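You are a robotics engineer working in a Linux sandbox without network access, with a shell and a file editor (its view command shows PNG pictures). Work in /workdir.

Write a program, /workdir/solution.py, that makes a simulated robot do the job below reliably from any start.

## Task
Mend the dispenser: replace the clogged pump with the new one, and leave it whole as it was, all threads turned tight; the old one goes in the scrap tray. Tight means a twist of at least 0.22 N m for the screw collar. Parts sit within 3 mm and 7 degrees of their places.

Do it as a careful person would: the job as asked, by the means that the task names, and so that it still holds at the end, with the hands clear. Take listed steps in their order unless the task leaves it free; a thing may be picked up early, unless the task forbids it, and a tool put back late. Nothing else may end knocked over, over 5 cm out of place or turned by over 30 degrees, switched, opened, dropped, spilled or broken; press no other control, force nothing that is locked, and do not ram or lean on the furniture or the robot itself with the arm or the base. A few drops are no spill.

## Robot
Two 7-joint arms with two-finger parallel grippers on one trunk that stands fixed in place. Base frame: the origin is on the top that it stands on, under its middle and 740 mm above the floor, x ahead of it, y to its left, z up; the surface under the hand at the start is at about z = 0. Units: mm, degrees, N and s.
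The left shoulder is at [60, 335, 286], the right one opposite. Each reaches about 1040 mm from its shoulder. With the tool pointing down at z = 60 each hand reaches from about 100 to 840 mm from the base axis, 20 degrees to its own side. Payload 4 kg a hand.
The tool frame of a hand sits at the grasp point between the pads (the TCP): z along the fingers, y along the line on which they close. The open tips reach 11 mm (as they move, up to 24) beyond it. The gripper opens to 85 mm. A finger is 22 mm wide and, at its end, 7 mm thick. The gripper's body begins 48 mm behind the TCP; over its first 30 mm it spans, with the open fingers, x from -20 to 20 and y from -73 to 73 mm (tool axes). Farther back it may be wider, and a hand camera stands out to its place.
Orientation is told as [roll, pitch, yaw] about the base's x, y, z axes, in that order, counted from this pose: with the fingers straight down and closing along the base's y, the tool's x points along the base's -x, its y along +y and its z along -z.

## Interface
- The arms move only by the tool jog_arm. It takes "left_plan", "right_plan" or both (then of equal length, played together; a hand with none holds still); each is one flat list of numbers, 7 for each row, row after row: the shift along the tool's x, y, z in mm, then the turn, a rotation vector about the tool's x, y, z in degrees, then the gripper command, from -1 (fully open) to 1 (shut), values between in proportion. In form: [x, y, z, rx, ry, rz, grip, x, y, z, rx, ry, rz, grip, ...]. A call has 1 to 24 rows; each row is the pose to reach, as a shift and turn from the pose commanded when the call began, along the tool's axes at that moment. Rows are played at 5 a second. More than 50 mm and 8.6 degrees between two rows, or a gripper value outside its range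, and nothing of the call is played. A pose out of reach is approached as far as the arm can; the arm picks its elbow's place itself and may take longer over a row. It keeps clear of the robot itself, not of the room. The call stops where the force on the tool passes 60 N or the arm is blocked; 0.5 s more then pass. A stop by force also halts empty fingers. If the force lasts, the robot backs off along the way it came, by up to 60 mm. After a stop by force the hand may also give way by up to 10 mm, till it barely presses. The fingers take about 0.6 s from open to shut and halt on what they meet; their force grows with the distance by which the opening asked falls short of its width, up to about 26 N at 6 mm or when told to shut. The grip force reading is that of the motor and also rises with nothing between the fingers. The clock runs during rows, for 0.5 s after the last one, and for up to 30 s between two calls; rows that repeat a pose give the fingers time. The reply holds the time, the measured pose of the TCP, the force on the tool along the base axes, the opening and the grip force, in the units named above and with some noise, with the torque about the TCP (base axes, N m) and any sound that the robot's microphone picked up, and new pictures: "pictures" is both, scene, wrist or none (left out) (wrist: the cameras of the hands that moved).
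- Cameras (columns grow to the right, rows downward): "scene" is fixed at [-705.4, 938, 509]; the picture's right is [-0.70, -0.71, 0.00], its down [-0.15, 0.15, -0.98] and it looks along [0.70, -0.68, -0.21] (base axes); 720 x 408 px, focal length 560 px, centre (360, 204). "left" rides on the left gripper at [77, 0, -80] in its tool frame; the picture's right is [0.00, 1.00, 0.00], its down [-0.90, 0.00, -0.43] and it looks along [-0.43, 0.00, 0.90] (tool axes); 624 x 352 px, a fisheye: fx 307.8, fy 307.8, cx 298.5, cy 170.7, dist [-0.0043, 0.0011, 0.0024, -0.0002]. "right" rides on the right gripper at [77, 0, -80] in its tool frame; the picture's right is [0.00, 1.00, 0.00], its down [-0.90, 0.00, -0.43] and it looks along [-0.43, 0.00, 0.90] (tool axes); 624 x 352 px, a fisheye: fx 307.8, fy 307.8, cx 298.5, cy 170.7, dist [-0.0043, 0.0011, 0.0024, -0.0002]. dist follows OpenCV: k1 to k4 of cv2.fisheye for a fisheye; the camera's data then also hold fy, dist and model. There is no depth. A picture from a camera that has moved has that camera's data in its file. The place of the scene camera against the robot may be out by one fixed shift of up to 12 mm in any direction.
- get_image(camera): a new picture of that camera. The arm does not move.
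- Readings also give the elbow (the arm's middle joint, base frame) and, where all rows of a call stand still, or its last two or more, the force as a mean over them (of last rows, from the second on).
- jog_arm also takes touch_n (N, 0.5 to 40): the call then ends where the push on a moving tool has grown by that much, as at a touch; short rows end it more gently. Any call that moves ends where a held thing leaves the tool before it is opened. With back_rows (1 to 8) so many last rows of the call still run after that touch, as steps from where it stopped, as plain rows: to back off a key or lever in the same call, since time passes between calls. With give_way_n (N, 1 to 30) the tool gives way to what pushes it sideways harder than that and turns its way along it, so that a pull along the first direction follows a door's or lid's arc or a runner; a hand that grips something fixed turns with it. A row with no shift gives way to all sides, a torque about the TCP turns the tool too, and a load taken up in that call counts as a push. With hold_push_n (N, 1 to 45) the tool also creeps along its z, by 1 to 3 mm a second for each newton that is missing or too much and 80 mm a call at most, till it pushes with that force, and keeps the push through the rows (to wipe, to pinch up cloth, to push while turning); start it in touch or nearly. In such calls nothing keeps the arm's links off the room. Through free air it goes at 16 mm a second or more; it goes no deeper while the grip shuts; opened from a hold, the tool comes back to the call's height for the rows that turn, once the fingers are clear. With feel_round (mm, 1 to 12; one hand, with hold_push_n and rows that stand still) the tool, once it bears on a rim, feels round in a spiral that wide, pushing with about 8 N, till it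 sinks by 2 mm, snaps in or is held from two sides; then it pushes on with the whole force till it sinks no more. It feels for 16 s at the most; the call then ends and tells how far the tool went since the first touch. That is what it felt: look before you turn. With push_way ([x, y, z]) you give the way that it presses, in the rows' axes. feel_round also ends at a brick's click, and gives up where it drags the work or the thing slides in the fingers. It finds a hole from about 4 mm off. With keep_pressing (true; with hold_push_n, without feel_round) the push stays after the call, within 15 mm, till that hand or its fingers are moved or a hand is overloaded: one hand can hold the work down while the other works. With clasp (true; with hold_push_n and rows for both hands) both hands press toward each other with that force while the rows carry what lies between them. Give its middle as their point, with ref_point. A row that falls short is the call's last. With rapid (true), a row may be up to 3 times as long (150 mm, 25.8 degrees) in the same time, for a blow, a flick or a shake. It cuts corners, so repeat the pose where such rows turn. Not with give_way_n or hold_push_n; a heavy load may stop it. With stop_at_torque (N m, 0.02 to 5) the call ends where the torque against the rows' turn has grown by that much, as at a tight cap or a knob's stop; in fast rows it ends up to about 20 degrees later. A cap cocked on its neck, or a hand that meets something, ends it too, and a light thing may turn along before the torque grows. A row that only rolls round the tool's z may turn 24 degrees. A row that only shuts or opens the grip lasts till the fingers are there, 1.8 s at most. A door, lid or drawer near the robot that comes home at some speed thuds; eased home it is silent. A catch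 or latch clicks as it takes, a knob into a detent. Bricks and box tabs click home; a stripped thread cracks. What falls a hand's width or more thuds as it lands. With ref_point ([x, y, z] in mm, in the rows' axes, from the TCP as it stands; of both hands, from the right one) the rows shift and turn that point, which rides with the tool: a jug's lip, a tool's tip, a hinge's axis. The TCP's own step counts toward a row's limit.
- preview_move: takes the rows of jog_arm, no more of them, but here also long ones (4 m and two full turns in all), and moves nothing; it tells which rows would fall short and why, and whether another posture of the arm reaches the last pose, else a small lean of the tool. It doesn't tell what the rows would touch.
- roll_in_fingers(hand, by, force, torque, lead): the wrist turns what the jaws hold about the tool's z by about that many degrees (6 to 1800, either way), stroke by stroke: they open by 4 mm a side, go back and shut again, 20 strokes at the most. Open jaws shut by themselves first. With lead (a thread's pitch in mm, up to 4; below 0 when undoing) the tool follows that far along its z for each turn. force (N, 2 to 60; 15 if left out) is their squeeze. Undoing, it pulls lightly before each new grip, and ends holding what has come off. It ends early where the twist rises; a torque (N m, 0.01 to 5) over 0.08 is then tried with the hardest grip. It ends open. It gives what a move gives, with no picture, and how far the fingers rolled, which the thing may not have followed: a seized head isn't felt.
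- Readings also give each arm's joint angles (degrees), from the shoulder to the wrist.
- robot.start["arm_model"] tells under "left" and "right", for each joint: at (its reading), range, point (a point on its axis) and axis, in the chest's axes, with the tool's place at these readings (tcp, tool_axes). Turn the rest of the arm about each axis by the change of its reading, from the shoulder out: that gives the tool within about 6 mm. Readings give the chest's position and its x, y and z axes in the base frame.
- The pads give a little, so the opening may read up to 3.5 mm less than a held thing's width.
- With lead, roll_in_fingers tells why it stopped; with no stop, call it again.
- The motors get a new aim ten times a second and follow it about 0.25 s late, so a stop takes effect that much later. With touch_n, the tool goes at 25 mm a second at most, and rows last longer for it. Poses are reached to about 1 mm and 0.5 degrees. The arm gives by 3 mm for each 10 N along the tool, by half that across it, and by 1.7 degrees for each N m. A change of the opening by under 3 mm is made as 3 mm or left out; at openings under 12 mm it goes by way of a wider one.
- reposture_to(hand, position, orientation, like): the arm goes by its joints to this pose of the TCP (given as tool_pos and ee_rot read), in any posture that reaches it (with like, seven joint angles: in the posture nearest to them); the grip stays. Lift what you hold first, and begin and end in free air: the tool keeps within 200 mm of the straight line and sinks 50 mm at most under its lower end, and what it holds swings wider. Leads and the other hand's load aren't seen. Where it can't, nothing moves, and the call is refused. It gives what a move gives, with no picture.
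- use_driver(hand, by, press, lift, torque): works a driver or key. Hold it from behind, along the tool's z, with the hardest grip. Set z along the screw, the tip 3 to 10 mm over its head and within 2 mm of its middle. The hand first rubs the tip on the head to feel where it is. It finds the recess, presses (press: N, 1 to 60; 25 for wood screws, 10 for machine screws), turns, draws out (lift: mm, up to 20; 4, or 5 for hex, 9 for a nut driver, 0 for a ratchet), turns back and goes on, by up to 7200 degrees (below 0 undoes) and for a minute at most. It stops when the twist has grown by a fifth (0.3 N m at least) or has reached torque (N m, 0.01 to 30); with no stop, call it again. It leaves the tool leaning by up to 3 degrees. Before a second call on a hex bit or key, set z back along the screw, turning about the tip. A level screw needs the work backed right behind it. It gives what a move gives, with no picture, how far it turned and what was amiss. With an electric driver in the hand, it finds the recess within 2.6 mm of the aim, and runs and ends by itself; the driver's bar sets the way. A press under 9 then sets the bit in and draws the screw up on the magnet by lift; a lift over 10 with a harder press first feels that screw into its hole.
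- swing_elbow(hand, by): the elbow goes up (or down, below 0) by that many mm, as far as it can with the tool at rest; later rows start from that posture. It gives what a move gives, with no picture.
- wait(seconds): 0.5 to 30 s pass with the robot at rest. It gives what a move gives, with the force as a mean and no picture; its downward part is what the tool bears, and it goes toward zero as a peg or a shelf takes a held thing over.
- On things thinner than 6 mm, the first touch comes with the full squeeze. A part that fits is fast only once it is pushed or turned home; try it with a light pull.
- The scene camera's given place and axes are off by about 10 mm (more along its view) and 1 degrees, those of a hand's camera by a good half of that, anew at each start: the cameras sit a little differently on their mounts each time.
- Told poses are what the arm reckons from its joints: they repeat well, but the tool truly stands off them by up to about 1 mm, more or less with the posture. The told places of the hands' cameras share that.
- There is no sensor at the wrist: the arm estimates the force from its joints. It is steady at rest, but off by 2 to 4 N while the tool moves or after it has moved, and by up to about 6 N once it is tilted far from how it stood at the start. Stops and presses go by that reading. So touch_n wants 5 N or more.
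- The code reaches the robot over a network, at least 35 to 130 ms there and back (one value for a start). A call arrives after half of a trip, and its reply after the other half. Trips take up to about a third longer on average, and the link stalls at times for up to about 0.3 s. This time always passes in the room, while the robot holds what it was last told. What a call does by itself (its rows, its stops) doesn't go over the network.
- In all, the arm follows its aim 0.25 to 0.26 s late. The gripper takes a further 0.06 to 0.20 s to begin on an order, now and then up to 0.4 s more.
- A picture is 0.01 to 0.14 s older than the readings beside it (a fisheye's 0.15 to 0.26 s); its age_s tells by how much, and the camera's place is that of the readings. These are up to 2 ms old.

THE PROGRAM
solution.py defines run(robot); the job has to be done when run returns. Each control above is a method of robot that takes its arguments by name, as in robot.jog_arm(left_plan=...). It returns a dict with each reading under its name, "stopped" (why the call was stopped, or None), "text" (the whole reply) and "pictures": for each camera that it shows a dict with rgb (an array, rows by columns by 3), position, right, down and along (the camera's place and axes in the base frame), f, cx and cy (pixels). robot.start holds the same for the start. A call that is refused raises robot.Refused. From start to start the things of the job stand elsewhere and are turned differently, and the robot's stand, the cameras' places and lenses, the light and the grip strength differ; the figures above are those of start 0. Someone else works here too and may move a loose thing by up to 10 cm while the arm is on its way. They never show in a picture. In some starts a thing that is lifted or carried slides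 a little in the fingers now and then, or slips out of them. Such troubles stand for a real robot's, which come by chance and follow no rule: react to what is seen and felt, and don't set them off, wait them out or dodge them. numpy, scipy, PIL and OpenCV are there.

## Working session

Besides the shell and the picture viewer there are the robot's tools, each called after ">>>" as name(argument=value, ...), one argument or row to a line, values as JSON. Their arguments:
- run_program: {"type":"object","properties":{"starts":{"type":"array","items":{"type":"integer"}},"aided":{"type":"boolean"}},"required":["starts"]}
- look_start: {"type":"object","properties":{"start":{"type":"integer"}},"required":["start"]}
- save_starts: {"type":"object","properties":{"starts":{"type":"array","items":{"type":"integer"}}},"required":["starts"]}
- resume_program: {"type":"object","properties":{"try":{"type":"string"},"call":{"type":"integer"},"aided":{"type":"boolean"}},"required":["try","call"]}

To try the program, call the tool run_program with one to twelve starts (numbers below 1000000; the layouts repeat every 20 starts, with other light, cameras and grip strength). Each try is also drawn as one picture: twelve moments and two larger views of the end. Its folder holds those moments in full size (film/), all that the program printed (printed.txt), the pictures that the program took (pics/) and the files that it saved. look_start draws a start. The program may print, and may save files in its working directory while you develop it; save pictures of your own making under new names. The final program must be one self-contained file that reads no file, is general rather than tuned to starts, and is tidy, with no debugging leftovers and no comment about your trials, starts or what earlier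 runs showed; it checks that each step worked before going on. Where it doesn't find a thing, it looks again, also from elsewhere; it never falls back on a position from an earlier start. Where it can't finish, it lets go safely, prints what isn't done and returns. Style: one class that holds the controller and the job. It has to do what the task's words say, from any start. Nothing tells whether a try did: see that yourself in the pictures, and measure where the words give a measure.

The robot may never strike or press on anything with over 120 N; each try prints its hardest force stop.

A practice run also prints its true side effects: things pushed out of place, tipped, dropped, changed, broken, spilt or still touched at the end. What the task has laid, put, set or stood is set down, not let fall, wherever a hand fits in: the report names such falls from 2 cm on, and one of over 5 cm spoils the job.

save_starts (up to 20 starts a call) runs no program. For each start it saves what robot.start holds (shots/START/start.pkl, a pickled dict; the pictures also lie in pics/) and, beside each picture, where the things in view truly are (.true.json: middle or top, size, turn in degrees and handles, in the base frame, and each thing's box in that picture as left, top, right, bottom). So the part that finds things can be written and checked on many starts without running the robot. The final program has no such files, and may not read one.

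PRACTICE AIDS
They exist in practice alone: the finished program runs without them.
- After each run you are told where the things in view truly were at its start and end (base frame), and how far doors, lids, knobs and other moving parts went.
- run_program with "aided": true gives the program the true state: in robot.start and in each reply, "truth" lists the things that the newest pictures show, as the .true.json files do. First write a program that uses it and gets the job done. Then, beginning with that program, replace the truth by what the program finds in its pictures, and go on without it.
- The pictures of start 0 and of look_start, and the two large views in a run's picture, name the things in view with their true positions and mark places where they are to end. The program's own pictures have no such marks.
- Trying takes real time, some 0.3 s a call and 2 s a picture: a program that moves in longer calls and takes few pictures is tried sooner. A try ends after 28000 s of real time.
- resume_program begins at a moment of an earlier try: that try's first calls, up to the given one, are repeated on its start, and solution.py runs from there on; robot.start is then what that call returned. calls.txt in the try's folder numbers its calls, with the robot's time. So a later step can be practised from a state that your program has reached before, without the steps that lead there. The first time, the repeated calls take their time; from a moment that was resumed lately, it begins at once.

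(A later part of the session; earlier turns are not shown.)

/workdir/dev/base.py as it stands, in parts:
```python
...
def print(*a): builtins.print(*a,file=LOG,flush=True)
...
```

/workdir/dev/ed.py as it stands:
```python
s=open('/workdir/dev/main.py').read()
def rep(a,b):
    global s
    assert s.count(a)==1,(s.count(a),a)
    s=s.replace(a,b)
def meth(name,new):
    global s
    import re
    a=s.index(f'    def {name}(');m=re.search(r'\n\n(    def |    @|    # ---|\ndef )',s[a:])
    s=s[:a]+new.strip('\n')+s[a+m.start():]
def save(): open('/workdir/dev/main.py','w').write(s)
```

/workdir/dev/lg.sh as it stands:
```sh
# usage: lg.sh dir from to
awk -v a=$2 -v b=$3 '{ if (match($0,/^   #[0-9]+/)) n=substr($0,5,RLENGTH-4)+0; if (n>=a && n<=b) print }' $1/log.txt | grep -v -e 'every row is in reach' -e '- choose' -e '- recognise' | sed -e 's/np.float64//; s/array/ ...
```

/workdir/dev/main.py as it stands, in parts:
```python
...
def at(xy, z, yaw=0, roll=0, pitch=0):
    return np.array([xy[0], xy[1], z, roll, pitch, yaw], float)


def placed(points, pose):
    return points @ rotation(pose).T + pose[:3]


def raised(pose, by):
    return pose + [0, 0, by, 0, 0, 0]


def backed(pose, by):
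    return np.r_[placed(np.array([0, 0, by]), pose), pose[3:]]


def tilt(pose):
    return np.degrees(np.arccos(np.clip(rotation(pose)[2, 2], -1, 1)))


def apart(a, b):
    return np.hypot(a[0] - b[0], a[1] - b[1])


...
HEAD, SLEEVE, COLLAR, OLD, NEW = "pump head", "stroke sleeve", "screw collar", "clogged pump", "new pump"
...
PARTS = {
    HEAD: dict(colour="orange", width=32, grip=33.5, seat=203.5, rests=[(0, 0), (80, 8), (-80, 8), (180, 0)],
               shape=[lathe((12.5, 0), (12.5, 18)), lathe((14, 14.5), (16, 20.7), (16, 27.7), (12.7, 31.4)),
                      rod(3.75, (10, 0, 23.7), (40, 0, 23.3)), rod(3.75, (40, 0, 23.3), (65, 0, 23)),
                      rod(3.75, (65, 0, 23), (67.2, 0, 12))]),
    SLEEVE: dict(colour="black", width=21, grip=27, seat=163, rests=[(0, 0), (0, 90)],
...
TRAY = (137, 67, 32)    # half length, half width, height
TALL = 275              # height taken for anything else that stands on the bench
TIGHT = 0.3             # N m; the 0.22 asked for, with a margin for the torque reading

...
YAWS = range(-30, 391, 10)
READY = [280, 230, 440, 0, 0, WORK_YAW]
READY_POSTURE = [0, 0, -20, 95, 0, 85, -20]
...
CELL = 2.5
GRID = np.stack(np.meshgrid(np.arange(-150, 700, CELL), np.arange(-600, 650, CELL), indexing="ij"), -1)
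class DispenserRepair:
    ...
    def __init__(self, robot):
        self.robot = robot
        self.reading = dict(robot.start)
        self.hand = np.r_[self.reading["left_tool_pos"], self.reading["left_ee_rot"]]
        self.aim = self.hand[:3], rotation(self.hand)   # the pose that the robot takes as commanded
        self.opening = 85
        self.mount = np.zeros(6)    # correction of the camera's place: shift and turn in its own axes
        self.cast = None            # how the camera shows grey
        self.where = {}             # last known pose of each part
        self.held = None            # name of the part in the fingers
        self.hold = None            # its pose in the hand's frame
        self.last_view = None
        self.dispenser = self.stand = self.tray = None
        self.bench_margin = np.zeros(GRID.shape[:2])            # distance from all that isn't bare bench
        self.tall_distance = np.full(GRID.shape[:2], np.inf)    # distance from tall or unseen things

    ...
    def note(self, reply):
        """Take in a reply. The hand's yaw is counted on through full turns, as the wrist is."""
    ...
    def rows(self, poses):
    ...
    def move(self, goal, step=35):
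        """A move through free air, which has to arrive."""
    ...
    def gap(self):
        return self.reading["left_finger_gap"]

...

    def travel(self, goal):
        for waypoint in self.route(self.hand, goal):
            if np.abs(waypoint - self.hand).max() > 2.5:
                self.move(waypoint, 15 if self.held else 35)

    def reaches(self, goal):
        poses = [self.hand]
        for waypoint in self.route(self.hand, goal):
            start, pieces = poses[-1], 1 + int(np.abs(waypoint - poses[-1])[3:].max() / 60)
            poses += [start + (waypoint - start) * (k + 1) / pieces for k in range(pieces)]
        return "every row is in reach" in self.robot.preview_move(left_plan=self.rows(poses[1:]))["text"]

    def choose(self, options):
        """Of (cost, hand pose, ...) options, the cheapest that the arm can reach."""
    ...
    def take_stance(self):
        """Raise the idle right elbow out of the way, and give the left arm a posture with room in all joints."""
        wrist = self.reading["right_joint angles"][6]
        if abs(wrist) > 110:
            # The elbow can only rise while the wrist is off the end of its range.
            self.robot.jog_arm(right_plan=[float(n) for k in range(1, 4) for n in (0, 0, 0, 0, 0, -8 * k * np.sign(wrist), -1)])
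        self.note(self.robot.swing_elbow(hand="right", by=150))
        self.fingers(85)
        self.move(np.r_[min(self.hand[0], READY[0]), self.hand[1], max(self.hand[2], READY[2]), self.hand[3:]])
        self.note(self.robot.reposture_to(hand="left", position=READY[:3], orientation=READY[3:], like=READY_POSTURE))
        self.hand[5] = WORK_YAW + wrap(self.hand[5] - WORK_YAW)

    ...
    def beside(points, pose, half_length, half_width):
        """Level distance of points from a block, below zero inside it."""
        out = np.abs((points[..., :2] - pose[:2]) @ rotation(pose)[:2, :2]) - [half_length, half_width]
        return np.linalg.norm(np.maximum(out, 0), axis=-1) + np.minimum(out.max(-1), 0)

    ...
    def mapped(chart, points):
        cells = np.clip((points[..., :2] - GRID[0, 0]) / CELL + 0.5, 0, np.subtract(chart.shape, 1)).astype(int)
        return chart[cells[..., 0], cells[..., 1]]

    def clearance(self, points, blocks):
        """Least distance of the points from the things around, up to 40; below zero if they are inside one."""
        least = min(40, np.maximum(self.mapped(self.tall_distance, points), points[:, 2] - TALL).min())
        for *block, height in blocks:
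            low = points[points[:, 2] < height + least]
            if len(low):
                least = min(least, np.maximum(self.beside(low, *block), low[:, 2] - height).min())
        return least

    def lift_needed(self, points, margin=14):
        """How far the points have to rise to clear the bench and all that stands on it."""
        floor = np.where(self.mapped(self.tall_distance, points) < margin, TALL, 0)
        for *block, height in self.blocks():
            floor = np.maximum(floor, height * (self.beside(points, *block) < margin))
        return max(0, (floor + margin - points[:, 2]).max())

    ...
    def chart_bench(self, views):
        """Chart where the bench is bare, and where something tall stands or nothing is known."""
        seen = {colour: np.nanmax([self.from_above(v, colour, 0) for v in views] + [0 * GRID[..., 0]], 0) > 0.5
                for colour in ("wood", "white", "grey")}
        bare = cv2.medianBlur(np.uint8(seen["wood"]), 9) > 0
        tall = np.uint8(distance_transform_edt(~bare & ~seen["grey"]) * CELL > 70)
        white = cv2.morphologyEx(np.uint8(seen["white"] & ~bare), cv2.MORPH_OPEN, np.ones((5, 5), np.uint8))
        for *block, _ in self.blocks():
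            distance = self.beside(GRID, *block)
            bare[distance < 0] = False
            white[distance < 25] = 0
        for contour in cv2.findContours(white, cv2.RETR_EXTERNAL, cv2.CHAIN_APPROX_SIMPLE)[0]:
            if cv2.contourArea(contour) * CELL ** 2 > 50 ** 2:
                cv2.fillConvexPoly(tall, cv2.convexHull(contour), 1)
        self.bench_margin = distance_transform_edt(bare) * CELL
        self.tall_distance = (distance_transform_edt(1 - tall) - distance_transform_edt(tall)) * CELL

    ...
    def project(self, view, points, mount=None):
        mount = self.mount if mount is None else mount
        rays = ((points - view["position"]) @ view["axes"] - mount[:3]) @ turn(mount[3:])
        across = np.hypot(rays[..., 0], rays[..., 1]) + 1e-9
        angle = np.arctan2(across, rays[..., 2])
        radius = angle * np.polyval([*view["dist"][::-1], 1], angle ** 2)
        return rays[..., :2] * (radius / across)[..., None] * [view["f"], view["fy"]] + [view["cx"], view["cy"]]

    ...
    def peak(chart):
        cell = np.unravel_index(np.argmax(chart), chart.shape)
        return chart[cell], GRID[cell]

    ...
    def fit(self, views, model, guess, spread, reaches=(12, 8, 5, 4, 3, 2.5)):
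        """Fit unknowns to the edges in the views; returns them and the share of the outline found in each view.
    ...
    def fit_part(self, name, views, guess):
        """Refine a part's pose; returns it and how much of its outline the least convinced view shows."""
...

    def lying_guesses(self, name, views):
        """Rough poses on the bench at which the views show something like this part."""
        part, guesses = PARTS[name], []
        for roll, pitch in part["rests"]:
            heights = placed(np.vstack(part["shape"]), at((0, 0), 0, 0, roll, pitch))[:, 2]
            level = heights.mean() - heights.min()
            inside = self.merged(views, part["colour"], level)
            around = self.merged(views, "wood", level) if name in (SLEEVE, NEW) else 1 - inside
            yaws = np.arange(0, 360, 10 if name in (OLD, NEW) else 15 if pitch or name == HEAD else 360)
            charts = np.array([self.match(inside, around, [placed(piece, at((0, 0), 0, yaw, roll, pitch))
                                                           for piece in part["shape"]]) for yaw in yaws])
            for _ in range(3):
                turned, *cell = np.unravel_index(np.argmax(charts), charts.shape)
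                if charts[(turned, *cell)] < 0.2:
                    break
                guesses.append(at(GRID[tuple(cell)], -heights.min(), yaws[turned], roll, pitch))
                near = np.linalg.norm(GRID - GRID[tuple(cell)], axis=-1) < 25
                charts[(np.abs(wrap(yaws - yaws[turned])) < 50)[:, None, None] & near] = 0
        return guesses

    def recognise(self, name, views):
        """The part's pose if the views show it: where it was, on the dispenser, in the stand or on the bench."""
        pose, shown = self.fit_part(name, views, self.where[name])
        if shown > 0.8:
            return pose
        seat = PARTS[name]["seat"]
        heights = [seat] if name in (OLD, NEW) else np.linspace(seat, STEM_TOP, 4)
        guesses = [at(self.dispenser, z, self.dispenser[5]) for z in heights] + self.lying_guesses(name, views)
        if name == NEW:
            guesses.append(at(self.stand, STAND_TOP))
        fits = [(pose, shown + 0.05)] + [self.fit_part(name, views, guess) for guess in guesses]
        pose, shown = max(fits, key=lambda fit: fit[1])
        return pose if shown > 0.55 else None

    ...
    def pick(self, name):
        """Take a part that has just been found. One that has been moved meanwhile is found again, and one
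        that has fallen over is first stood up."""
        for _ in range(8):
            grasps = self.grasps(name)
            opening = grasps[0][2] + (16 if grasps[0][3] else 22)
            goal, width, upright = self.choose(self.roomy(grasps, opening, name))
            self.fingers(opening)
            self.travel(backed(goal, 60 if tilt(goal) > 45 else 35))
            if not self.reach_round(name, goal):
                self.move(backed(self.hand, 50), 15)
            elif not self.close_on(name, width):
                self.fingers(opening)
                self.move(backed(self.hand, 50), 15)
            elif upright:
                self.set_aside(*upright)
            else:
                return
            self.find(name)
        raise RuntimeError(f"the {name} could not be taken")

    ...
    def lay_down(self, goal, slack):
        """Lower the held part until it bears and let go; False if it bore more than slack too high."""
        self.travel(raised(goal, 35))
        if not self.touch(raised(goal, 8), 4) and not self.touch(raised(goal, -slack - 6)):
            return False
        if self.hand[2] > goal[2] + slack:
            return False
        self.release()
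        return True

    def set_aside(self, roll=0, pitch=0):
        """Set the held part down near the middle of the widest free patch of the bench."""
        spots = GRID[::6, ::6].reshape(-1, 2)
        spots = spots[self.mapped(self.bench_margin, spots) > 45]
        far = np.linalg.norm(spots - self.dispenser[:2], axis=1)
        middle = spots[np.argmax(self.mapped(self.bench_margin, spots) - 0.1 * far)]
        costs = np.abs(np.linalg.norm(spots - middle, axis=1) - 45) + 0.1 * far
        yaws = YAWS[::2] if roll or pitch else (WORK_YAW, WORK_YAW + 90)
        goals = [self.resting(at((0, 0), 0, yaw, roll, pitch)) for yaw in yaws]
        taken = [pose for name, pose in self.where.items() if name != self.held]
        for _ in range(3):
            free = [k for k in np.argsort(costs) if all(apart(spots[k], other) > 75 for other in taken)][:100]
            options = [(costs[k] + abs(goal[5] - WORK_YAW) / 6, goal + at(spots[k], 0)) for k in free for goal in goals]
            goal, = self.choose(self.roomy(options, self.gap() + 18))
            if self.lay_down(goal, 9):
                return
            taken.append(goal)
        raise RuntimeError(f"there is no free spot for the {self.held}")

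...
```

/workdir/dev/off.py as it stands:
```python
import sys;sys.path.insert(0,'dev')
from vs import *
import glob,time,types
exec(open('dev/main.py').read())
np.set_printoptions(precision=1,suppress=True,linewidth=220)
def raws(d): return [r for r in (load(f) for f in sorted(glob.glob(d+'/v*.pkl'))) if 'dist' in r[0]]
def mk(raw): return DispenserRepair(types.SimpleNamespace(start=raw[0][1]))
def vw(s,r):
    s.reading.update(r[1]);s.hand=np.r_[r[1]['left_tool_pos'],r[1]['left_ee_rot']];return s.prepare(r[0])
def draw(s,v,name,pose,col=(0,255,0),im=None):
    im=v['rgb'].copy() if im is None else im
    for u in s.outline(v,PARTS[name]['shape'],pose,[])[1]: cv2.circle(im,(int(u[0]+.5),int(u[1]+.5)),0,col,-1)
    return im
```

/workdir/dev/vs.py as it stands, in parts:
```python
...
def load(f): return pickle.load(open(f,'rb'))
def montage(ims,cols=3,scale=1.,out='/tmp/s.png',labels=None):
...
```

View /tmp/s.png

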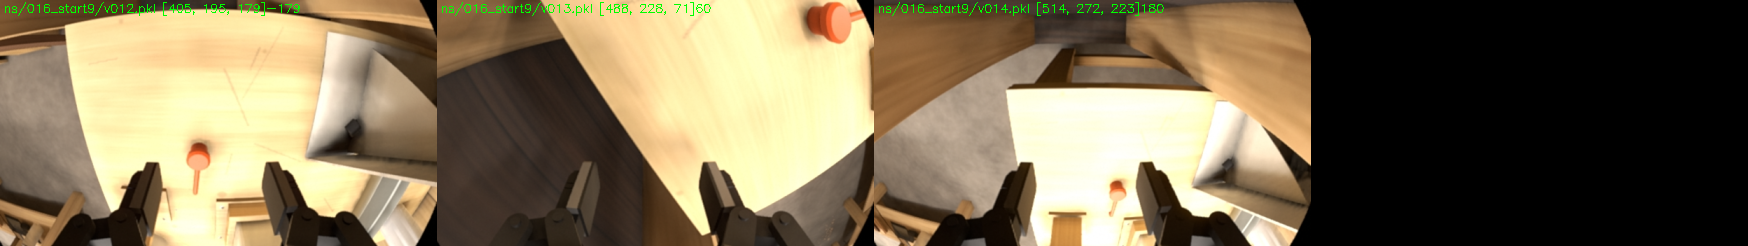

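```bash
cd /workdir
cat > dev/t11.py <<'E'
exec(open('dev/off.py').read())
import sys
name=sys.argv[1];R=[];ims=[]
for d in ['runs/016_start9','runs/015_start9','runs/015_start8','runs/016_start12','runs/016_start19','runs/016_start3']:
    raw=raws(d);s=mk(raw);vars(s).update(pickle.load(open(glob.glob(d+'/state2[67].pkl')[0],'rb')))
    for i,r in enumerate(raw):
        if i%2 and d[-1]!='9':continue
        v=vw(s,r);T=[t for t in r[2] if t['name']==name]
        for g in s.lying_guesses(name,[v]):
            p,q=s.fit_part(name,[v],g);c=placed(np.vstack(PARTS[name]['shape']),p);c=(c.min(0)+c.max(0))/2
            ok=bool(T) and apart(c,T[0]['centre'])<15 and T[0]['centre'][2]<50
            R.append((ok,q,d,i,p))
            if not ok and q>.5:
                u=np.int32(s.project(v,c));im=cv2.copyMakeBorder(draw(s,v,name,p),60,60,60,60,0)[u[1]:u[1]+120,u[0]:u[0]+120].copy()
                if im.size: ims.append((q,im))
best={}
for ok,q,d,i,p in R:
    if ok: best[d,i]=max(best.get((d,i),0),q)
print('true',np.round(sorted(best.values()),2).tolist());print('false',np.round(sorted([r[1] for r in R if not r[0]])[::-1][:30],2).tolist())
ims.sort(key=lambda x:-x[0]);ims=ims[:24]
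if ims: montage([i[1] for i in ims],8,1.5,labels=['%.2f'%i[0] for i in ims])
E
python3 dev/t11.py "stroke sleeve"
```

```text
true [0.62, 0.67, 0.68, 0.69, 0.87, 1.0, 1.0, 1.0, 1.0, 1.0, 1.0, 1.0, 1.0, 1.0, 1.0, 1.0, 1.0, 1.0]
false [0.86, 0.85, 0.83, 0.83, 0.83, 0.83, 0.8, 0.79, 0.79, 0.79, 0.78, 0.78, 0.76, 0.76, 0.76, 0.76, 0.75, 0.75, 0.75, 0.75, 0.75, 0.75, 0.75, 0.75, 0.75, 0.75, 0.73, 0.73, 0.72, 0.72]
```

View /tmp/s.png

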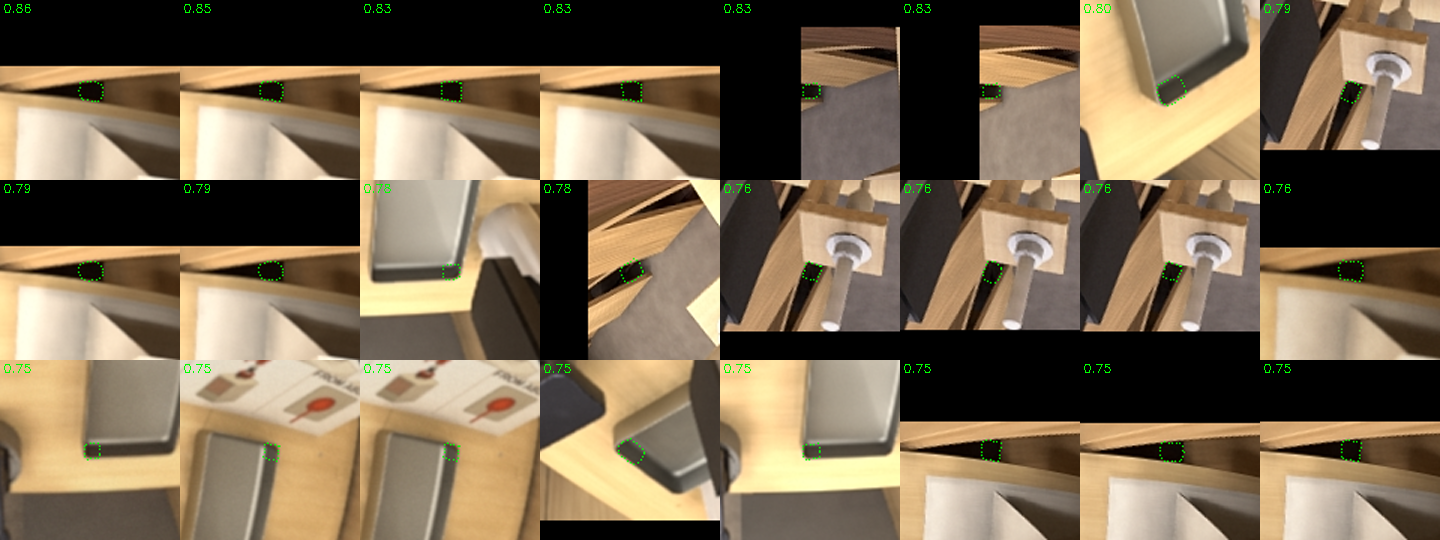

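```bash
cd /workdir && python3 - <<'E'
exec(open('dev/ed.py').read())
meth('route','''
    def route(self, goal):
        """Waypoints up, across with the hand upright, and down; none if the hand would pass the bench's far edge.

        A load is carried high only over what stands in its way, so that it could not fall far.
        """
        upright = np.array([1, 1, 1, 0, 0, 1])
        corners = [pose * [1, 1, 0, 1, 1, 1] for pose in (self.hand, self.hand * upright, goal * upright, goal)]
        track, bends = [corners[0]], [0]
        for a, b in zip(corners, corners[1:]):
            track += list(np.linspace(a, b, 2 + int(np.abs(b - a).max() / 10))[1:])
            bends.append(len(track) - 1)
        body = self.body(self.gap())
        swept = [placed(body, pose) for pose in track]
        if max(points[:, 0].max() for points in swept) > max(self.far_edge, swept[0][:, 0].max()):
            return []
        needs = np.array([self.lift_needed(points) for points in swept])
        needs[[0, -1]] = np.maximum(needs[[0, -1]], [self.hand[2], goal[2]])
        high = np.flatnonzero(needs > needs.min() + 50)
        rise, drop = 0, bends[-1]
        if self.held and len(high):
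            rise, drop = max(high[0] - 2, rise), min(high[-1] + 2, drop)
        return [raised(track[k], needs[first:last + 1].max()) for first, last in ((0, rise), (rise, drop), (drop, bends[-1]))
                for k in [first, *[k for k in bends if first < k < last], last]] + [goal]
''')
meth('travel','''
    def travel(self, goal):
        waypoints = self.route(goal)
        if not waypoints:
            raise RuntimeError("the wall is in the way")
        for waypoint in waypoints:
            if np.abs(waypoint - self.hand).max() > 2.5:
                self.move(waypoint, 28 if self.held else 35)
''')
meth('reaches','''
    def reaches(self, goal):
        poses = [self.hand]
        for waypoint in self.route(goal):
            if np.abs(waypoint - poses[-1]).max() > 2.5 or waypoint is goal:
                poses += list(np.linspace(poses[-1], waypoint, 2 + int(np.abs(waypoint - poses[-1])[3:].max() / 60))[1:])
        return len(poses) > 1 and "every row is in reach" in self.robot.preview_move(left_plan=self.rows(poses[1:]))["text"]
''')
rep('''        wrist = self.reading["right_joint angles"][6]
        if abs(wrist) > 110:
            # The elbow can only rise while the wrist is off the end of its range.
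            self.robot.jog_arm(right_plan=[float(n) for k in range(1, 4) for n in (0, 0, 0, 0, 0, -8 * k * np.sign(wrist), -1)])
        self.note(self.robot.swing_elbow(hand="right", by=150))
''','''        if self.reading["right_elbow"][1] > 20 - SHOULDER[1]:
            # The elbow can only rise while the wrist is off the end of its range.
            step = 8 if self.reading["right_joint angles"][6] > 0 else -8
            self.robot.jog_arm(right_plan=[n for k in (1, 2, 3) for n in (0, 0, 0, 0, 0, k * step, -1)])
            self.note(self.robot.swing_elbow(hand="right", by=150))
''')
rep("READY = [280","SHOULDER = (60, 335)\nREADY = [280")
rep('''        self.bench_margin = np.zeros(GRID''','''        self.clearing = None        # middle of the widest free patch of the bench
        self.far_edge = np.inf      # x at which the bench ends and the wall may begin
        self.bench_margin = np.zeros(GRID''')
rep('''        least = min(40, np.maximum(self.mapped(self.tall_distance, points), points[:, 2] - TALL).min())
''','''        least = min(40, self.far_edge - 6 - points[:, 0].max(),
                    np.maximum(self.mapped(self.tall_distance, points), points[:, 2] - TALL).min())
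''')
rep("< margin, TALL, 0)","< margin, TALL, LOW)")
rep("TIGHT = 0.3","LOW = 22                # height kept free everywhere for loose things that may have been moved\nTIGHT = 0.3")
rep('''        self.bench_margin = distance_transform_edt(bare) * CELL
''','''        _, self.clearing = self.peak(distance_transform_edt(bare) * CELL - 0.2 * np.linalg.norm(GRID - SHOULDER, axis=-1))
        row, column = np.int32((self.clearing - GRID[0, 0]) / CELL)
        corner = GRID[row + np.argmin(bare[row:, column]), column + np.argmin(bare[row, column:])]
        self.far_edge = corner[0]
        self.bench_margin = distance_transform_edt(bare & (GRID < corner).all(-1) & (tall == 0)) * CELL
''')
rep('''                                                           for piece in part["shape"]]) for yaw in yaws])
''','''                                                           for piece in part["shape"]]) for yaw in yaws])
            charts *= self.could_lie_at(GRID)
''')
rep('''    def lying_guesses(''','''    def could_lie_at(self, places):
        return (self.mapped(self.bench_margin, places) > 0) | (self.beside(places, self.tray, *TRAY[:2]) < -18)

    def lying_guesses(''')
rep('''        guesses = [at(self.dispenser, z, self.dispenser[5]) for z in heights] + self.lying_guesses(name, views)
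''','''        guesses = [at(self.dispenser, z, self.dispenser[5]) for z in heights]
''')
rep('''        pose, shown = max(fits, key=lambda fit: fit[1])
''','''        lying = [self.fit_part(name, views, guess) for guess in self.lying_guesses(name, views)]
        pose, shown = max(fits + [fit for fit in lying if self.could_lie_at(fit[0])], key=lambda fit: fit[1])
''')
rep('''        far = np.linalg.norm(spots - self.dispenser[:2], axis=1)
        middle = spots[np.argmax(self.mapped(self.bench_margin, spots) - 0.1 * far)]
        costs = np.abs(np.linalg.norm(spots - middle, axis=1) - 45) + 0.1 * far
''','''        costs = np.abs(apart(spots.T, self.clearing) - 45) + 0.1 * apart(spots.T, self.dispenser)
''')
rep("self.travel(backed(goal, 60 if tilt(goal) > 45 else 35))","self.travel(backed(goal, 60 if tilt(goal) > 45 else 38))")
rep("self.travel(raised(goal, 35))","self.travel(raised(goal, 38))")
save()
E
python3 - <<'E'
exec(open('dev/off.py').read())
for d in sorted(glob.glob('runs/01[456]_*')):
    raw=raws(d);s=mk(raw);vs=[vw(s,r) for r in raw[:4]];vars(s).update(pickle.load(open(glob.glob(d+'/state2[67].pkl')[0],'rb')));s.chart_bench(vs);print(d[-11:],s.clearing,s.far_edge,GRID[s.bench_margin>0].max(0),end='; ')
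s.reading['left_finger_gap']=21;s.held=SLEEVE;s.hold=at((0,0),-27);s.hand=at((154,105),198,180);s.where[HEAD]=at((320,210),0,180)
print();print(np.array(s.route(at((405,195),65,180))))
s.held=OLD;s.hold=np.array([-46,0,-18,0,85,0.]);s.hand=at((167,106),196,190,0,-85);s.where[SLEEVE]=s.where[COLLAR]=s.where[HEAD]
t=time.time();print(np.array(s.route(at((217,-195),80,0))),time.time()-t)
E
```

```text
/014_start0 [365. 205.] 507.5 [505. 390.]; 014_start17 [365. 205.] 507.5 [505. 390.]; /015_start0 [365.  202.5] 507.5 [505.  387.5]; /015_start3 [362.5 200. ] 505.0 [502.5 390. ]; /015_start8 [365. 205.] 507.5 [505. 390.]; /015_start9 [365. 205.] 507.5 [505.  392.5]; /016_start0 [365.  202.5] 507.5 [505.  387.5]; 016_start12 [365. 205.] 507.5 [505. 390.]; 016_start13 [370. 250.] 507.5 [505.  392.5]; 016_start19 [362.5 200. ] 507.5 [505.  392.5]; /016_start3 [362.5 200. ] 505.0 [502.5 390. ]; /016_start9 [365. 205.] 507.5 [505.  392.5]; 
[[154.  105.  262.    0.    0.  180. ]
 [154.  105.  262.    0.    0.  180. ]
 [154.  105.  262.    0.    0.  180. ]
 [154.  105.  262.    0.    0.  180. ]
 [250.5 139.6 262.    0.    0.  180. ]
 [250.5 139.6  84.    0.    0.  180. ]
 [405.  195.   84.    0.    0.  180. ]
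 [405.  195.   84.    0.    0.  180. ]
 [405.  195.   65.    0.    0.  180. ]]
[[ 167.   106.   336.4    0.   -85.   190. ]
 [ 167.   106.   336.4    0.   -85.   190. ]
 [ 167.   106.   337.     0.   -85.   190. ]
 [ 167.   106.   337.     0.     0.   190. ]
 [ 186.4  -10.5  337.     0.     0.   116.5]
 [ 186.4  -10.5   80.9    0.     0.   116.5]
 [ 217.  -195.    80.9    0.     0.     0. ]
 [ 217.  -195.    80.9    0.     0.     0. ]
 [ 217.  -195.    80.     0.     0.     0. ]] 0.053287506103515625
```

```bash
cd /workdir && wc -l dev/main.py && sed -n 1,420p dev/main.py
```

```text
1072 dev/main.py
"""Replace the clogged pump of the dispenser with the new one.

The left arm does the job, guided by its hand camera. Lengths are in mm and angles in degrees.
A pose is [x, y, z, roll, pitch, yaw] in the base frame. In the hand's own frame, as used here,
the fingers point along -z and close along y, and the camera stands out towards -x.
"""
import cv2
import numpy as np
from scipy.ndimage import distance_transform_edt, map_coordinates
from scipy.spatial.transform import Rotation


def rotation(pose):
    return Rotation.from_euler("xyz", pose[-3:], degrees=True).as_matrix()


def turn(vector):
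    return Rotation.from_rotvec(vector, degrees=True).as_matrix()


def turn_between(a, b):
    return Rotation.from_matrix(a.T @ b).as_rotvec(degrees=True)


def at(xy, z, yaw=0, roll=0, pitch=0):
    return np.array([xy[0], xy[1], z, roll, pitch, yaw], float)


def placed(points, pose):
    return points @ rotation(pose).T + pose[:3]


def raised(pose, by):
    return pose + [0, 0, by, 0, 0, 0]


def backed(pose, by):
    return np.r_[placed(np.array([0, 0, by]), pose), pose[3:]]


def tilt(pose):
    return np.degrees(np.arccos(np.clip(rotation(pose)[2, 2], -1, 1)))


def apart(a, b):
    return np.hypot(a[0] - b[0], a[1] - b[1])


def wrap(angle):
    return (angle + 180) % 360 - 180


def ramp(value, zero, one):
    return np.clip((value - zero) / (one - zero), 0, 1)


def lathe(*profile):
    a = np.radians(np.arange(0, 360, 15))
    return np.vstack([np.c_[r * np.cos(a), r * np.sin(a), np.full(len(a), z)] for r, z in profile])


def rod(radius, a, b):
    way = np.subtract(b, a)
    body = lathe((radius, 0), (radius, np.linalg.norm(way)))
    return body @ turn([0, np.degrees(np.arctan2(way[0], way[2])), 0]).T + a


def box(xs, ys, zs):
    return np.array([[x, y, z] for x in xs for y in ys for z in zs], float)


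HEAD, SLEEVE, COLLAR, OLD, NEW = "pump head", "stroke sleeve", "screw collar", "clogged pump", "new pump"

# Shapes are lists of convex pieces. A pump's origin lies under its flange, that of the others in their foot.
PUMP = [lathe((4, -125), (4, -95)), lathe((4, -95), (4, -66)), lathe((4, -70), (11, -58), (11, 0)),
        lathe((17, 0), (17, 3)), lathe((10.5, 3), (10.5, 14)), lathe((6, 14), (6, 72))]
FLANGE, STEM_END = lathe((17, 3)), lathe((5.8, 72))
COLLAR_HOLE = lathe((11.5, 17.5))

# width: between the pads; grip: height of the TCP over the origin; seat: height of the origin in the
# dispenser; rests: (roll, pitch) in which the part can lie on the bench.
PARTS = {
    HEAD: dict(colour="orange", width=32, grip=33.5, seat=203.5, rests=[(0, 0), (80, 8), (-80, 8), (180, 0)],
               shape=[lathe((12.5, 0), (12.5, 18)), lathe((14, 14.5), (16, 20.7), (16, 27.7), (12.7, 31.4)),
                      rod(3.75, (10, 0, 23.7), (40, 0, 23.3)), rod(3.75, (40, 0, 23.3), (65, 0, 23)),
                      rod(3.75, (65, 0, 23), (67.2, 0, 12))]),
    SLEEVE: dict(colour="black", width=21, grip=27, seat=163, rests=[(0, 0), (0, 90)],
                 shape=[lathe((10.5, 0), (10.5, 19.5))]),
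    COLLAR: dict(colour="orange", width=46.5, grip=29.5, seat=136.6, rests=[(0, 0), (180, 0), (0, 90)],
                 shape=[lathe((23.5, 0), (23.5, 16), (23, 18.5))]),
    OLD: dict(colour="ochre", width=12, grip=63, seat=149, rests=[(0, 84)], shape=PUMP),
    NEW: dict(colour="white", width=12, grip=63, seat=149, rests=[(0, 84)], shape=PUMP),
}
STEM_TOP = 221          # height of the stem's end in the dispenser
STAND_TOP = 142         # height of the plate in which the new pump hangs
THREAD_PITCH = 4
THREAD_LENGTH = 8
TRAY = (137, 67, 32)    # half length, half width, height
TALL = 275              # height taken for anything else that stands on the bench
LOW = 22                # height kept free everywhere for loose things that may have been moved
TIGHT = 0.3             # N m; the 0.22 asked for, with a margin for the torque reading

# Weights of red, green and blue under which a colour is brighter than what lies around it.
CONTRAST = {"orange": (1, -1.6, 0.6), "hole": (-1, 1.6, -0.6), "black": (-0.6, 0, 0),
            "white": (-1.5, 0, 1.8), "ochre": (0, 1, -1.2)}

WORK_YAW = 180          # the camera looks back at the robot, with the bright bench filling its picture
SIDE_YAW = 220          # a level hand comes from the side of its own shoulder
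YAWS = range(-30, 391, 10)
SHOULDER = (60, 335)
READY = [280, 230, 440, 0, 0, WORK_YAW]
READY_POSTURE = [0, 0, -20, 95, 0, 85, -20]
STATIONS = [at((x, y), 420, WORK_YAW) for x, y in ((390, 180), (200, 230), (200, -50), (340, -50))]
MORE_STATIONS = [at((300, 120), 400, 250), at((220, 250), 400, 110), at((200, -130), 400, 110)]
ROBOT = [(at((0, 0), 0), 70, 50, 150), (at((-50, 0), 0), 80, 35, 350),
         (at((60, 332), 0), 47, 47, 340), (at((60, -332), 0), 47, 47, 340)]
TOOL_AXES = np.diag([-1.0, 1.0, -1.0])

CELL = 2.5
GRID = np.stack(np.meshgrid(np.arange(-150, 700, CELL), np.arange(-600, 650, CELL), indexing="ij"), -1)


class DispenserRepair:
    """The arm's controller, its sight and the job. A step that goes wrong raises RuntimeError."""

    def __init__(self, robot):
        self.robot = robot
        self.reading = dict(robot.start)
        self.hand = np.r_[self.reading["left_tool_pos"], self.reading["left_ee_rot"]]
        self.aim = self.hand[:3], rotation(self.hand)   # the pose that the robot takes as commanded
        self.opening = 85
        self.mount = np.zeros(6)    # correction of the camera's place: shift and turn in its own axes
        self.cast = None            # how the camera shows grey
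        self.where = {}             # last known pose of each part
        self.held = None            # name of the part in the fingers
        self.hold = None            # its pose in the hand's frame
        self.last_view = None
        self.dispenser = self.stand = self.tray = None
        self.clearing = None        # middle of the widest free patch of the bench
        self.far_edge = np.inf      # x at which the bench ends and the wall may begin
        self.bench_margin = np.zeros(GRID.shape[:2])            # distance from all that isn't bare bench
        self.tall_distance = np.full(GRID.shape[:2], np.inf)    # distance from tall or unseen things

    # ---------------------------------------------------------------- moving

    def note(self, reply):
        """Take in a reply. The hand's yaw is counted on through full turns, as the wrist is."""
        wrist_turn = reply["left_joint angles"][6] - self.reading["left_joint angles"][6]
        expected = self.hand[5] - wrist_turn
        self.reading.update(reply)
        self.hand = np.r_[reply["left_tool_pos"], reply["left_ee_rot"]]
        self.hand[5] = expected + wrap(self.hand[5] - expected)
        self.aim = self.hand[:3], rotation(self.hand)
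        return reply["stopped"]

    def rows(self, poses):
        position, axes = self.aim
        rows, last = [], np.zeros(3)
        for pose in poses:
            short = turn_between(axes, rotation(pose))
            long = short * (1 - 360 / max(np.linalg.norm(short), 1e-6))
            last = min(short, long, key=lambda vector: np.linalg.norm(vector - last))
            rows += [*(pose[:3] - position) @ axes @ TOOL_AXES, *last @ TOOL_AXES, 1 - 2 * self.opening / 85]
        return [float(number) for number in rows]

    def jog(self, poses, **options):
        """Play poses as the rows of one call; returns why it stopped, or None."""
        gap = self.gap()
        stopped = self.note(self.robot.jog_arm(left_plan=self.rows(poses), **options))
        end = poses[-1]
        if not stopped and self.has_reached(end, 4):
            self.hand[5] = end[5] + wrap(self.hand[5] - end[5])
            self.aim = end[:3], rotation(end)
        if self.held and self.gap() < max(3, gap - 8):
            self.lose()
        return stopped

    def stay(self, count=2, **options):
        """A call whose rows stand still, so that only the fingers or the options act."""
        aim = self.aim
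        row = [0, 0, 0, 0, 0, 0, 1 - 2 * self.opening / 85]
        if not self.note(self.robot.jog_arm(left_plan=row * count, **options)) and not options:
            self.aim = aim

    def slide(self, goal, step, swing=7, **options):
        """Go straight towards goal, by step mm and swing degrees a row; returns why it stopped, or None."""
        way = goal - self.hand
        count = int(np.ceil(max(np.linalg.norm(way[:3]) / step, np.linalg.norm(way[3:]) / swing, 1)))
        poses = [self.hand + way * (k + 1) / count for k in range(count)]
        for first in range(0, count, 24):
            stopped = self.jog(poses[first:first + 24], **options)
            if stopped:
                return stopped
        return None

    def touch(self, goal, step=1.3, force=5):
        """Go gently towards goal; True if the hand met something on the way."""
        return bool(self.slide(goal, step, touch_n=force))

    def move(self, goal, step=35):
        """A move through free air, which has to arrive."""
        stopped = self.slide(goal, step)
        if stopped or not self.has_reached(goal, 7):
            raise RuntimeError(f"the hand did not reach {np.round(goal[:3])}: {stopped or 'out of reach'}")
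        # The next call makes up for a part of the miss; all of it would overshoot.
        position, axes = self.aim
        self.aim = (position + 0.4 * (self.hand[:3] - position),
                    axes @ turn(0.4 * turn_between(axes, rotation(self.hand))))

    def settle(self, goal):
        for _ in range(2):
            if apart(self.hand, goal) > 0.5:
                self.move(goal, 10)

    def has_reached(self, goal, tolerance):
        misses = goal[:3] - self.hand[:3], turn_between(rotation(goal), rotation(self.hand))
        return np.linalg.norm(misses, axis=1).max() < tolerance

    def fingers(self, opening):
        if opening != self.opening:
            self.opening = opening
            self.stay()

    def gap(self):
        return self.reading["left_finger_gap"]

    def twist(self):
        return self.reading["left_ft_torque"][2]

    def route(self, goal):
        """Waypoints up, across with the hand upright, and down; none if the hand would pass the bench's far edge.

        A load is carried high only over what stands in its way, so that it could not fall far.
        """
        upright = np.array([1, 1, 1, 0, 0, 1])
        corners = [pose * [1, 1, 0, 1, 1, 1] for pose in (self.hand, self.hand * upright, goal * upright, goal)]
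        track, bends = [corners[0]], [0]
        for a, b in zip(corners, corners[1:]):
            track += list(np.linspace(a, b, 2 + int(np.abs(b - a).max() / 10))[1:])
            bends.append(len(track) - 1)
        body = self.body(self.gap())
        swept = [placed(body, pose) for pose in track]
        if max(points[:, 0].max() for points in swept) > max(self.far_edge, swept[0][:, 0].max()):
            return []
        needs = np.array([self.lift_needed(points) for points in swept])
        needs[[0, -1]] = np.maximum(needs[[0, -1]], [self.hand[2], goal[2]])
        high = np.flatnonzero(needs > needs.min() + 50)
        rise, drop = 0, bends[-1]
        if self.held and len(high):
            rise, drop = max(high[0] - 2, rise), min(high[-1] + 2, drop)
        return [raised(track[k], needs[first:last + 1].max()) for first, last in ((0, rise), (rise, drop), (drop, bends[-1]))
                for k in [first, *[k for k in bends if first < k < last], last]] + [goal]

    def travel(self, goal):
        waypoints = self.route(goal)
        if not waypoints:
            raise RuntimeError("the wall is in the way")
        for waypoint in waypoints:
            if np.abs(waypoint - self.hand).max() > 2.5:
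                self.move(waypoint, 28 if self.held else 35)

    def reaches(self, goal):
        poses = [self.hand]
        for waypoint in self.route(goal):
            if np.abs(waypoint - poses[-1]).max() > 2.5 or waypoint is goal:
                poses += list(np.linspace(poses[-1], waypoint, 2 + int(np.abs(waypoint - poses[-1])[3:].max() / 60))[1:])
        return len(poses) > 1 and "every row is in reach" in self.robot.preview_move(left_plan=self.rows(poses[1:]))["text"]

    def choose(self, options):
        """Of (cost, hand pose, ...) options, the cheapest that the arm can reach."""
        refused = []
        for option in sorted(options, key=lambda o: o[0]):
            goal = option[1]
            if len(refused) < 20 and not any(np.abs((goal - r) / [60, 60, 60, 12, 12, 12]).max() < 1 for r in refused):
                if self.reaches(goal):
                    return option[1:]
                refused.append(goal)
        raise RuntimeError("the hand has no way to get there")

    def take_stance(self):
        """Raise the idle right elbow out of the way, and give the left arm a posture with room in all joints."""
        if self.reading["right_elbow"][1] > 20 - SHOULDER[1]:
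            # The elbow can only rise while the wrist is off the end of its range.
            step = 8 if self.reading["right_joint angles"][6] > 0 else -8
            self.robot.jog_arm(right_plan=[n for k in (1, 2, 3) for n in (0, 0, 0, 0, 0, k * step, -1)])
            self.note(self.robot.swing_elbow(hand="right", by=150))
        self.fingers(85)
        self.move(np.r_[min(self.hand[0], READY[0]), self.hand[1], max(self.hand[2], READY[2]), self.hand[3:]])
        self.note(self.robot.reposture_to(hand="left", position=READY[:3], orientation=READY[3:], like=READY_POSTURE))
        self.hand[5] = WORK_YAW + wrap(self.hand[5] - WORK_YAW)

    # ---------------------------------------------------------------- keeping clear

    @staticmethod
    def tip(gap):
        """How far the fingertips reach beyond the TCP."""
        return np.interp(gap, [21, 32, 47, 60, 85], [24.3, 23.4, 21.4, 19.1, 11])

    def finger_pieces(self, gap):
        end, side = -self.tip(gap), gap / 2
        pieces = [box((-11, 11), (side, side + 7), (end, end + 19, end + 38)),
                  np.vstack([box((-7, 7), (side + 7, side + 12), [end + 22]),
                             box((-13, 13), (side + 7, side + 24), [end + 48])]),
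                  np.vstack([box((-20, 20), (side + 4, side + 32), [end + 50]), box((-20, 20), (8, 40, 73), [75])])]
        return pieces + [piece * [1, -1, 1] for piece in pieces]

    def body(self, gap):
        """Points on the fingers, wrist, camera and load, in the hand's frame."""
        wrist = lathe((40, 80), (40, 115), *[(48, z) for z in range(150, 340, 35)])[::2]
        points = self.finger_pieces(gap) + [wrist, box((-100, -75, -50), (-25, 0, 25), (65, 110))]
        if self.held:
            points += [placed(piece[::3], self.hold) for piece in PARTS[self.held]["shape"]]
        return np.vstack(points)

    def blocks(self, leave_out=None):
        """The known things as upright blocks: (pose, half length, half width, height)."""
        blocks = list(ROBOT)
        if self.dispenser is not None:
            blocks += [(self.dispenser, 70, 70, 10), (self.dispenser, 57, 57, 36), (self.dispenser, 46, 46, 150),
                       (self.stand, 42, 42, STAND_TOP), (self.tray, *TRAY)]
        for name, pose in self.where.items():
            if name not in (self.held, leave_out):
                for piece in PARTS[name]["shape"]:
                    points = placed(piece, pose * [0, 0, 1, 1, 1, 0])
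                    low, high = points.min(0), points.max(0)
                    middle = placed((low + high) / 2, at(pose, 0, pose[5]))
                    blocks.append((at(middle, 0, pose[5]), *(high - low)[:2] / 2, high[2]))
        return blocks

    @staticmethod
    def beside(points, pose, half_length, half_width):
        """Level distance of points from a block, below zero inside it."""
        out = np.abs((points[..., :2] - pose[:2]) @ rotation(pose)[:2, :2]) - [half_length, half_width]
        return np.linalg.norm(np.maximum(out, 0), axis=-1) + np.minimum(out.max(-1), 0)

    @staticmethod
    def mapped(chart, points):
        cells = np.clip((points[..., :2] - GRID[0, 0]) / CELL + 0.5, 0, np.subtract(chart.shape, 1)).astype(int)
        return chart[cells[..., 0], cells[..., 1]]

    def clearance(self, points, blocks):
        """Least distance of the points from the things around, up to 40; below zero if they are inside one."""
        least = min(40, self.far_edge - 6 - points[:, 0].max(),
                    np.maximum(self.mapped(self.tall_distance, points), points[:, 2] - TALL).min())
        for *block, height in blocks:
            low = points[points[:, 2] < height + least]
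            if len(low):
                least = min(least, np.maximum(self.beside(low, *block), low[:, 2] - height).min())
        return least

    def lift_needed(self, points, margin=14):
        """How far the points have to rise to clear the bench and all that stands on it."""
        floor = np.where(self.mapped(self.tall_distance, points) < margin, TALL, LOW)
        for *block, height in self.blocks():
            floor = np.maximum(floor, height * (self.beside(points, *block) < margin))
        return max(0, (floor + margin - points[:, 2]).max())

    def roomy(self, options, gap, leave_out=None):
        """Those (cost, hand pose, ...) options in which the hand fits, costing more the tighter they are."""
        body, blocks = self.body(gap), self.blocks(leave_out)
        rooms = [self.clearance(placed(body, option[1]), blocks) for option in options]
        return [(cost + (40 - room) ** 2 / 12, *rest) for (cost, *rest), room in zip(options, rooms) if room > -6]

    def chart_bench(self, views):
        """Chart where the bench is bare, and where something tall stands or nothing is known."""
        seen = {colour: np.nanmax([self.from_above(v, colour, 0) for v in views] + [0 * GRID[..., 0]], 0) > 0.5
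                for colour in ("wood", "white", "grey")}
        bare = cv2.medianBlur(np.uint8(seen["wood"]), 9) > 0
        tall = np.uint8(distance_transform_edt(~bare & ~seen["grey"]) * CELL > 70)
        white = cv2.morphologyEx(np.uint8(seen["white"] & ~bare), cv2.MORPH_OPEN, np.ones((5, 5), np.uint8))
        for *block, _ in self.blocks():
            distance = self.beside(GRID, *block)
            bare[distance < 0] = False
            white[distance < 25] = 0
        for contour in cv2.findContours(white, cv2.RETR_EXTERNAL, cv2.CHAIN_APPROX_SIMPLE)[0]:
            if cv2.contourArea(contour) * CELL ** 2 > 50 ** 2:
                cv2.fillConvexPoly(tall, cv2.convexHull(contour), 1)
        _, self.clearing = self.peak(distance_transform_edt(bare) * CELL - 0.2 * np.linalg.norm(GRID - SHOULDER, axis=-1))
        row, column = np.int32((self.clearing - GRID[0, 0]) / CELL)
        corner = GRID[row + np.argmin(bare[row:, column]), column + np.argmin(bare[row, column:])]
        self.far_edge = corner[0]
        self.bench_margin = distance_transform_edt(bare & (GRID < corner).all(-1) & (tall == 0)) * CELL
        self.tall_distance = (distance_transform_edt(1 - tall) - distance_transform_edt(tall)) * CELL

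    # ---------------------------------------------------------------- seeing

    def look(self):
        aim = self.aim
        self.note(self.robot.wait(seconds=0.5))
        self.aim = aim
        return self.prepare(self.robot.get_image(camera="left")["pictures"]["left"])

    def prepare(self, picture):
        view = dict(picture, axes=np.c_[picture["right"], picture["down"], picture["along"]])
        rgb = cv2.GaussianBlur(np.float32(picture["rgb"]), (0, 0), 0.7)
        view["tones"] = 16 * np.sqrt(rgb + 4)
        fingers = np.zeros(rgb.shape[:2], np.uint8)
        for piece in self.finger_pieces(self.gap()):
            cv2.fillConvexPoly(fingers, cv2.convexHull(np.int32(self.project(view, placed(piece, self.hand)))), 1)
        view["fingers"] = cv2.dilate(fingers, np.ones((11, 11), np.uint8))
        if self.cast is None:
            lit = rgb[(rgb.min(2) > 80) & (rgb.max(2) < 0.95 * np.percentile(rgb, 99))]
            greys = lit[np.argsort(lit[:, 0] / lit[:, 2])[:len(lit) // 5]]
            self.cast = np.median(greys / greys[:, 1:2], 0)
        return dict(view, **self.colours(*cv2.split(rgb / self.cast)))

    @staticmethod
    def colours(red, green, blue):
        """How much each pixel looks like each colour, from 0 to 1, whatever the exposure."""
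        top = np.percentile(green, 99)
        yellow = (green - blue) / (green + 20)
        warm = ramp(yellow, 0.08, 0.13)
        if np.mean(green > top - 10) > 0.06:
            # Overexposed wood keeps only a tinge of yellow.
            warm = np.maximum(warm, ramp(yellow, 0.02, 0.045) * ramp(top - green, 22, 12))
        orange = ramp((red - 1.6 * green + 0.6 * blue) / (red + 20), 0.12, 0.22) * ramp(red, 40, 70)
        plain = (1 - warm) * (1 - orange)
        return dict(orange=orange, ochre=ramp(yellow, 0.28, 0.36) * (1 - orange),
                    black=ramp(red, 120, 80) * ramp(red - blue, 35, 18),
                    grey=plain * ramp(green, 45, 65) * ramp(green / top, 0.9, 0.8),
```

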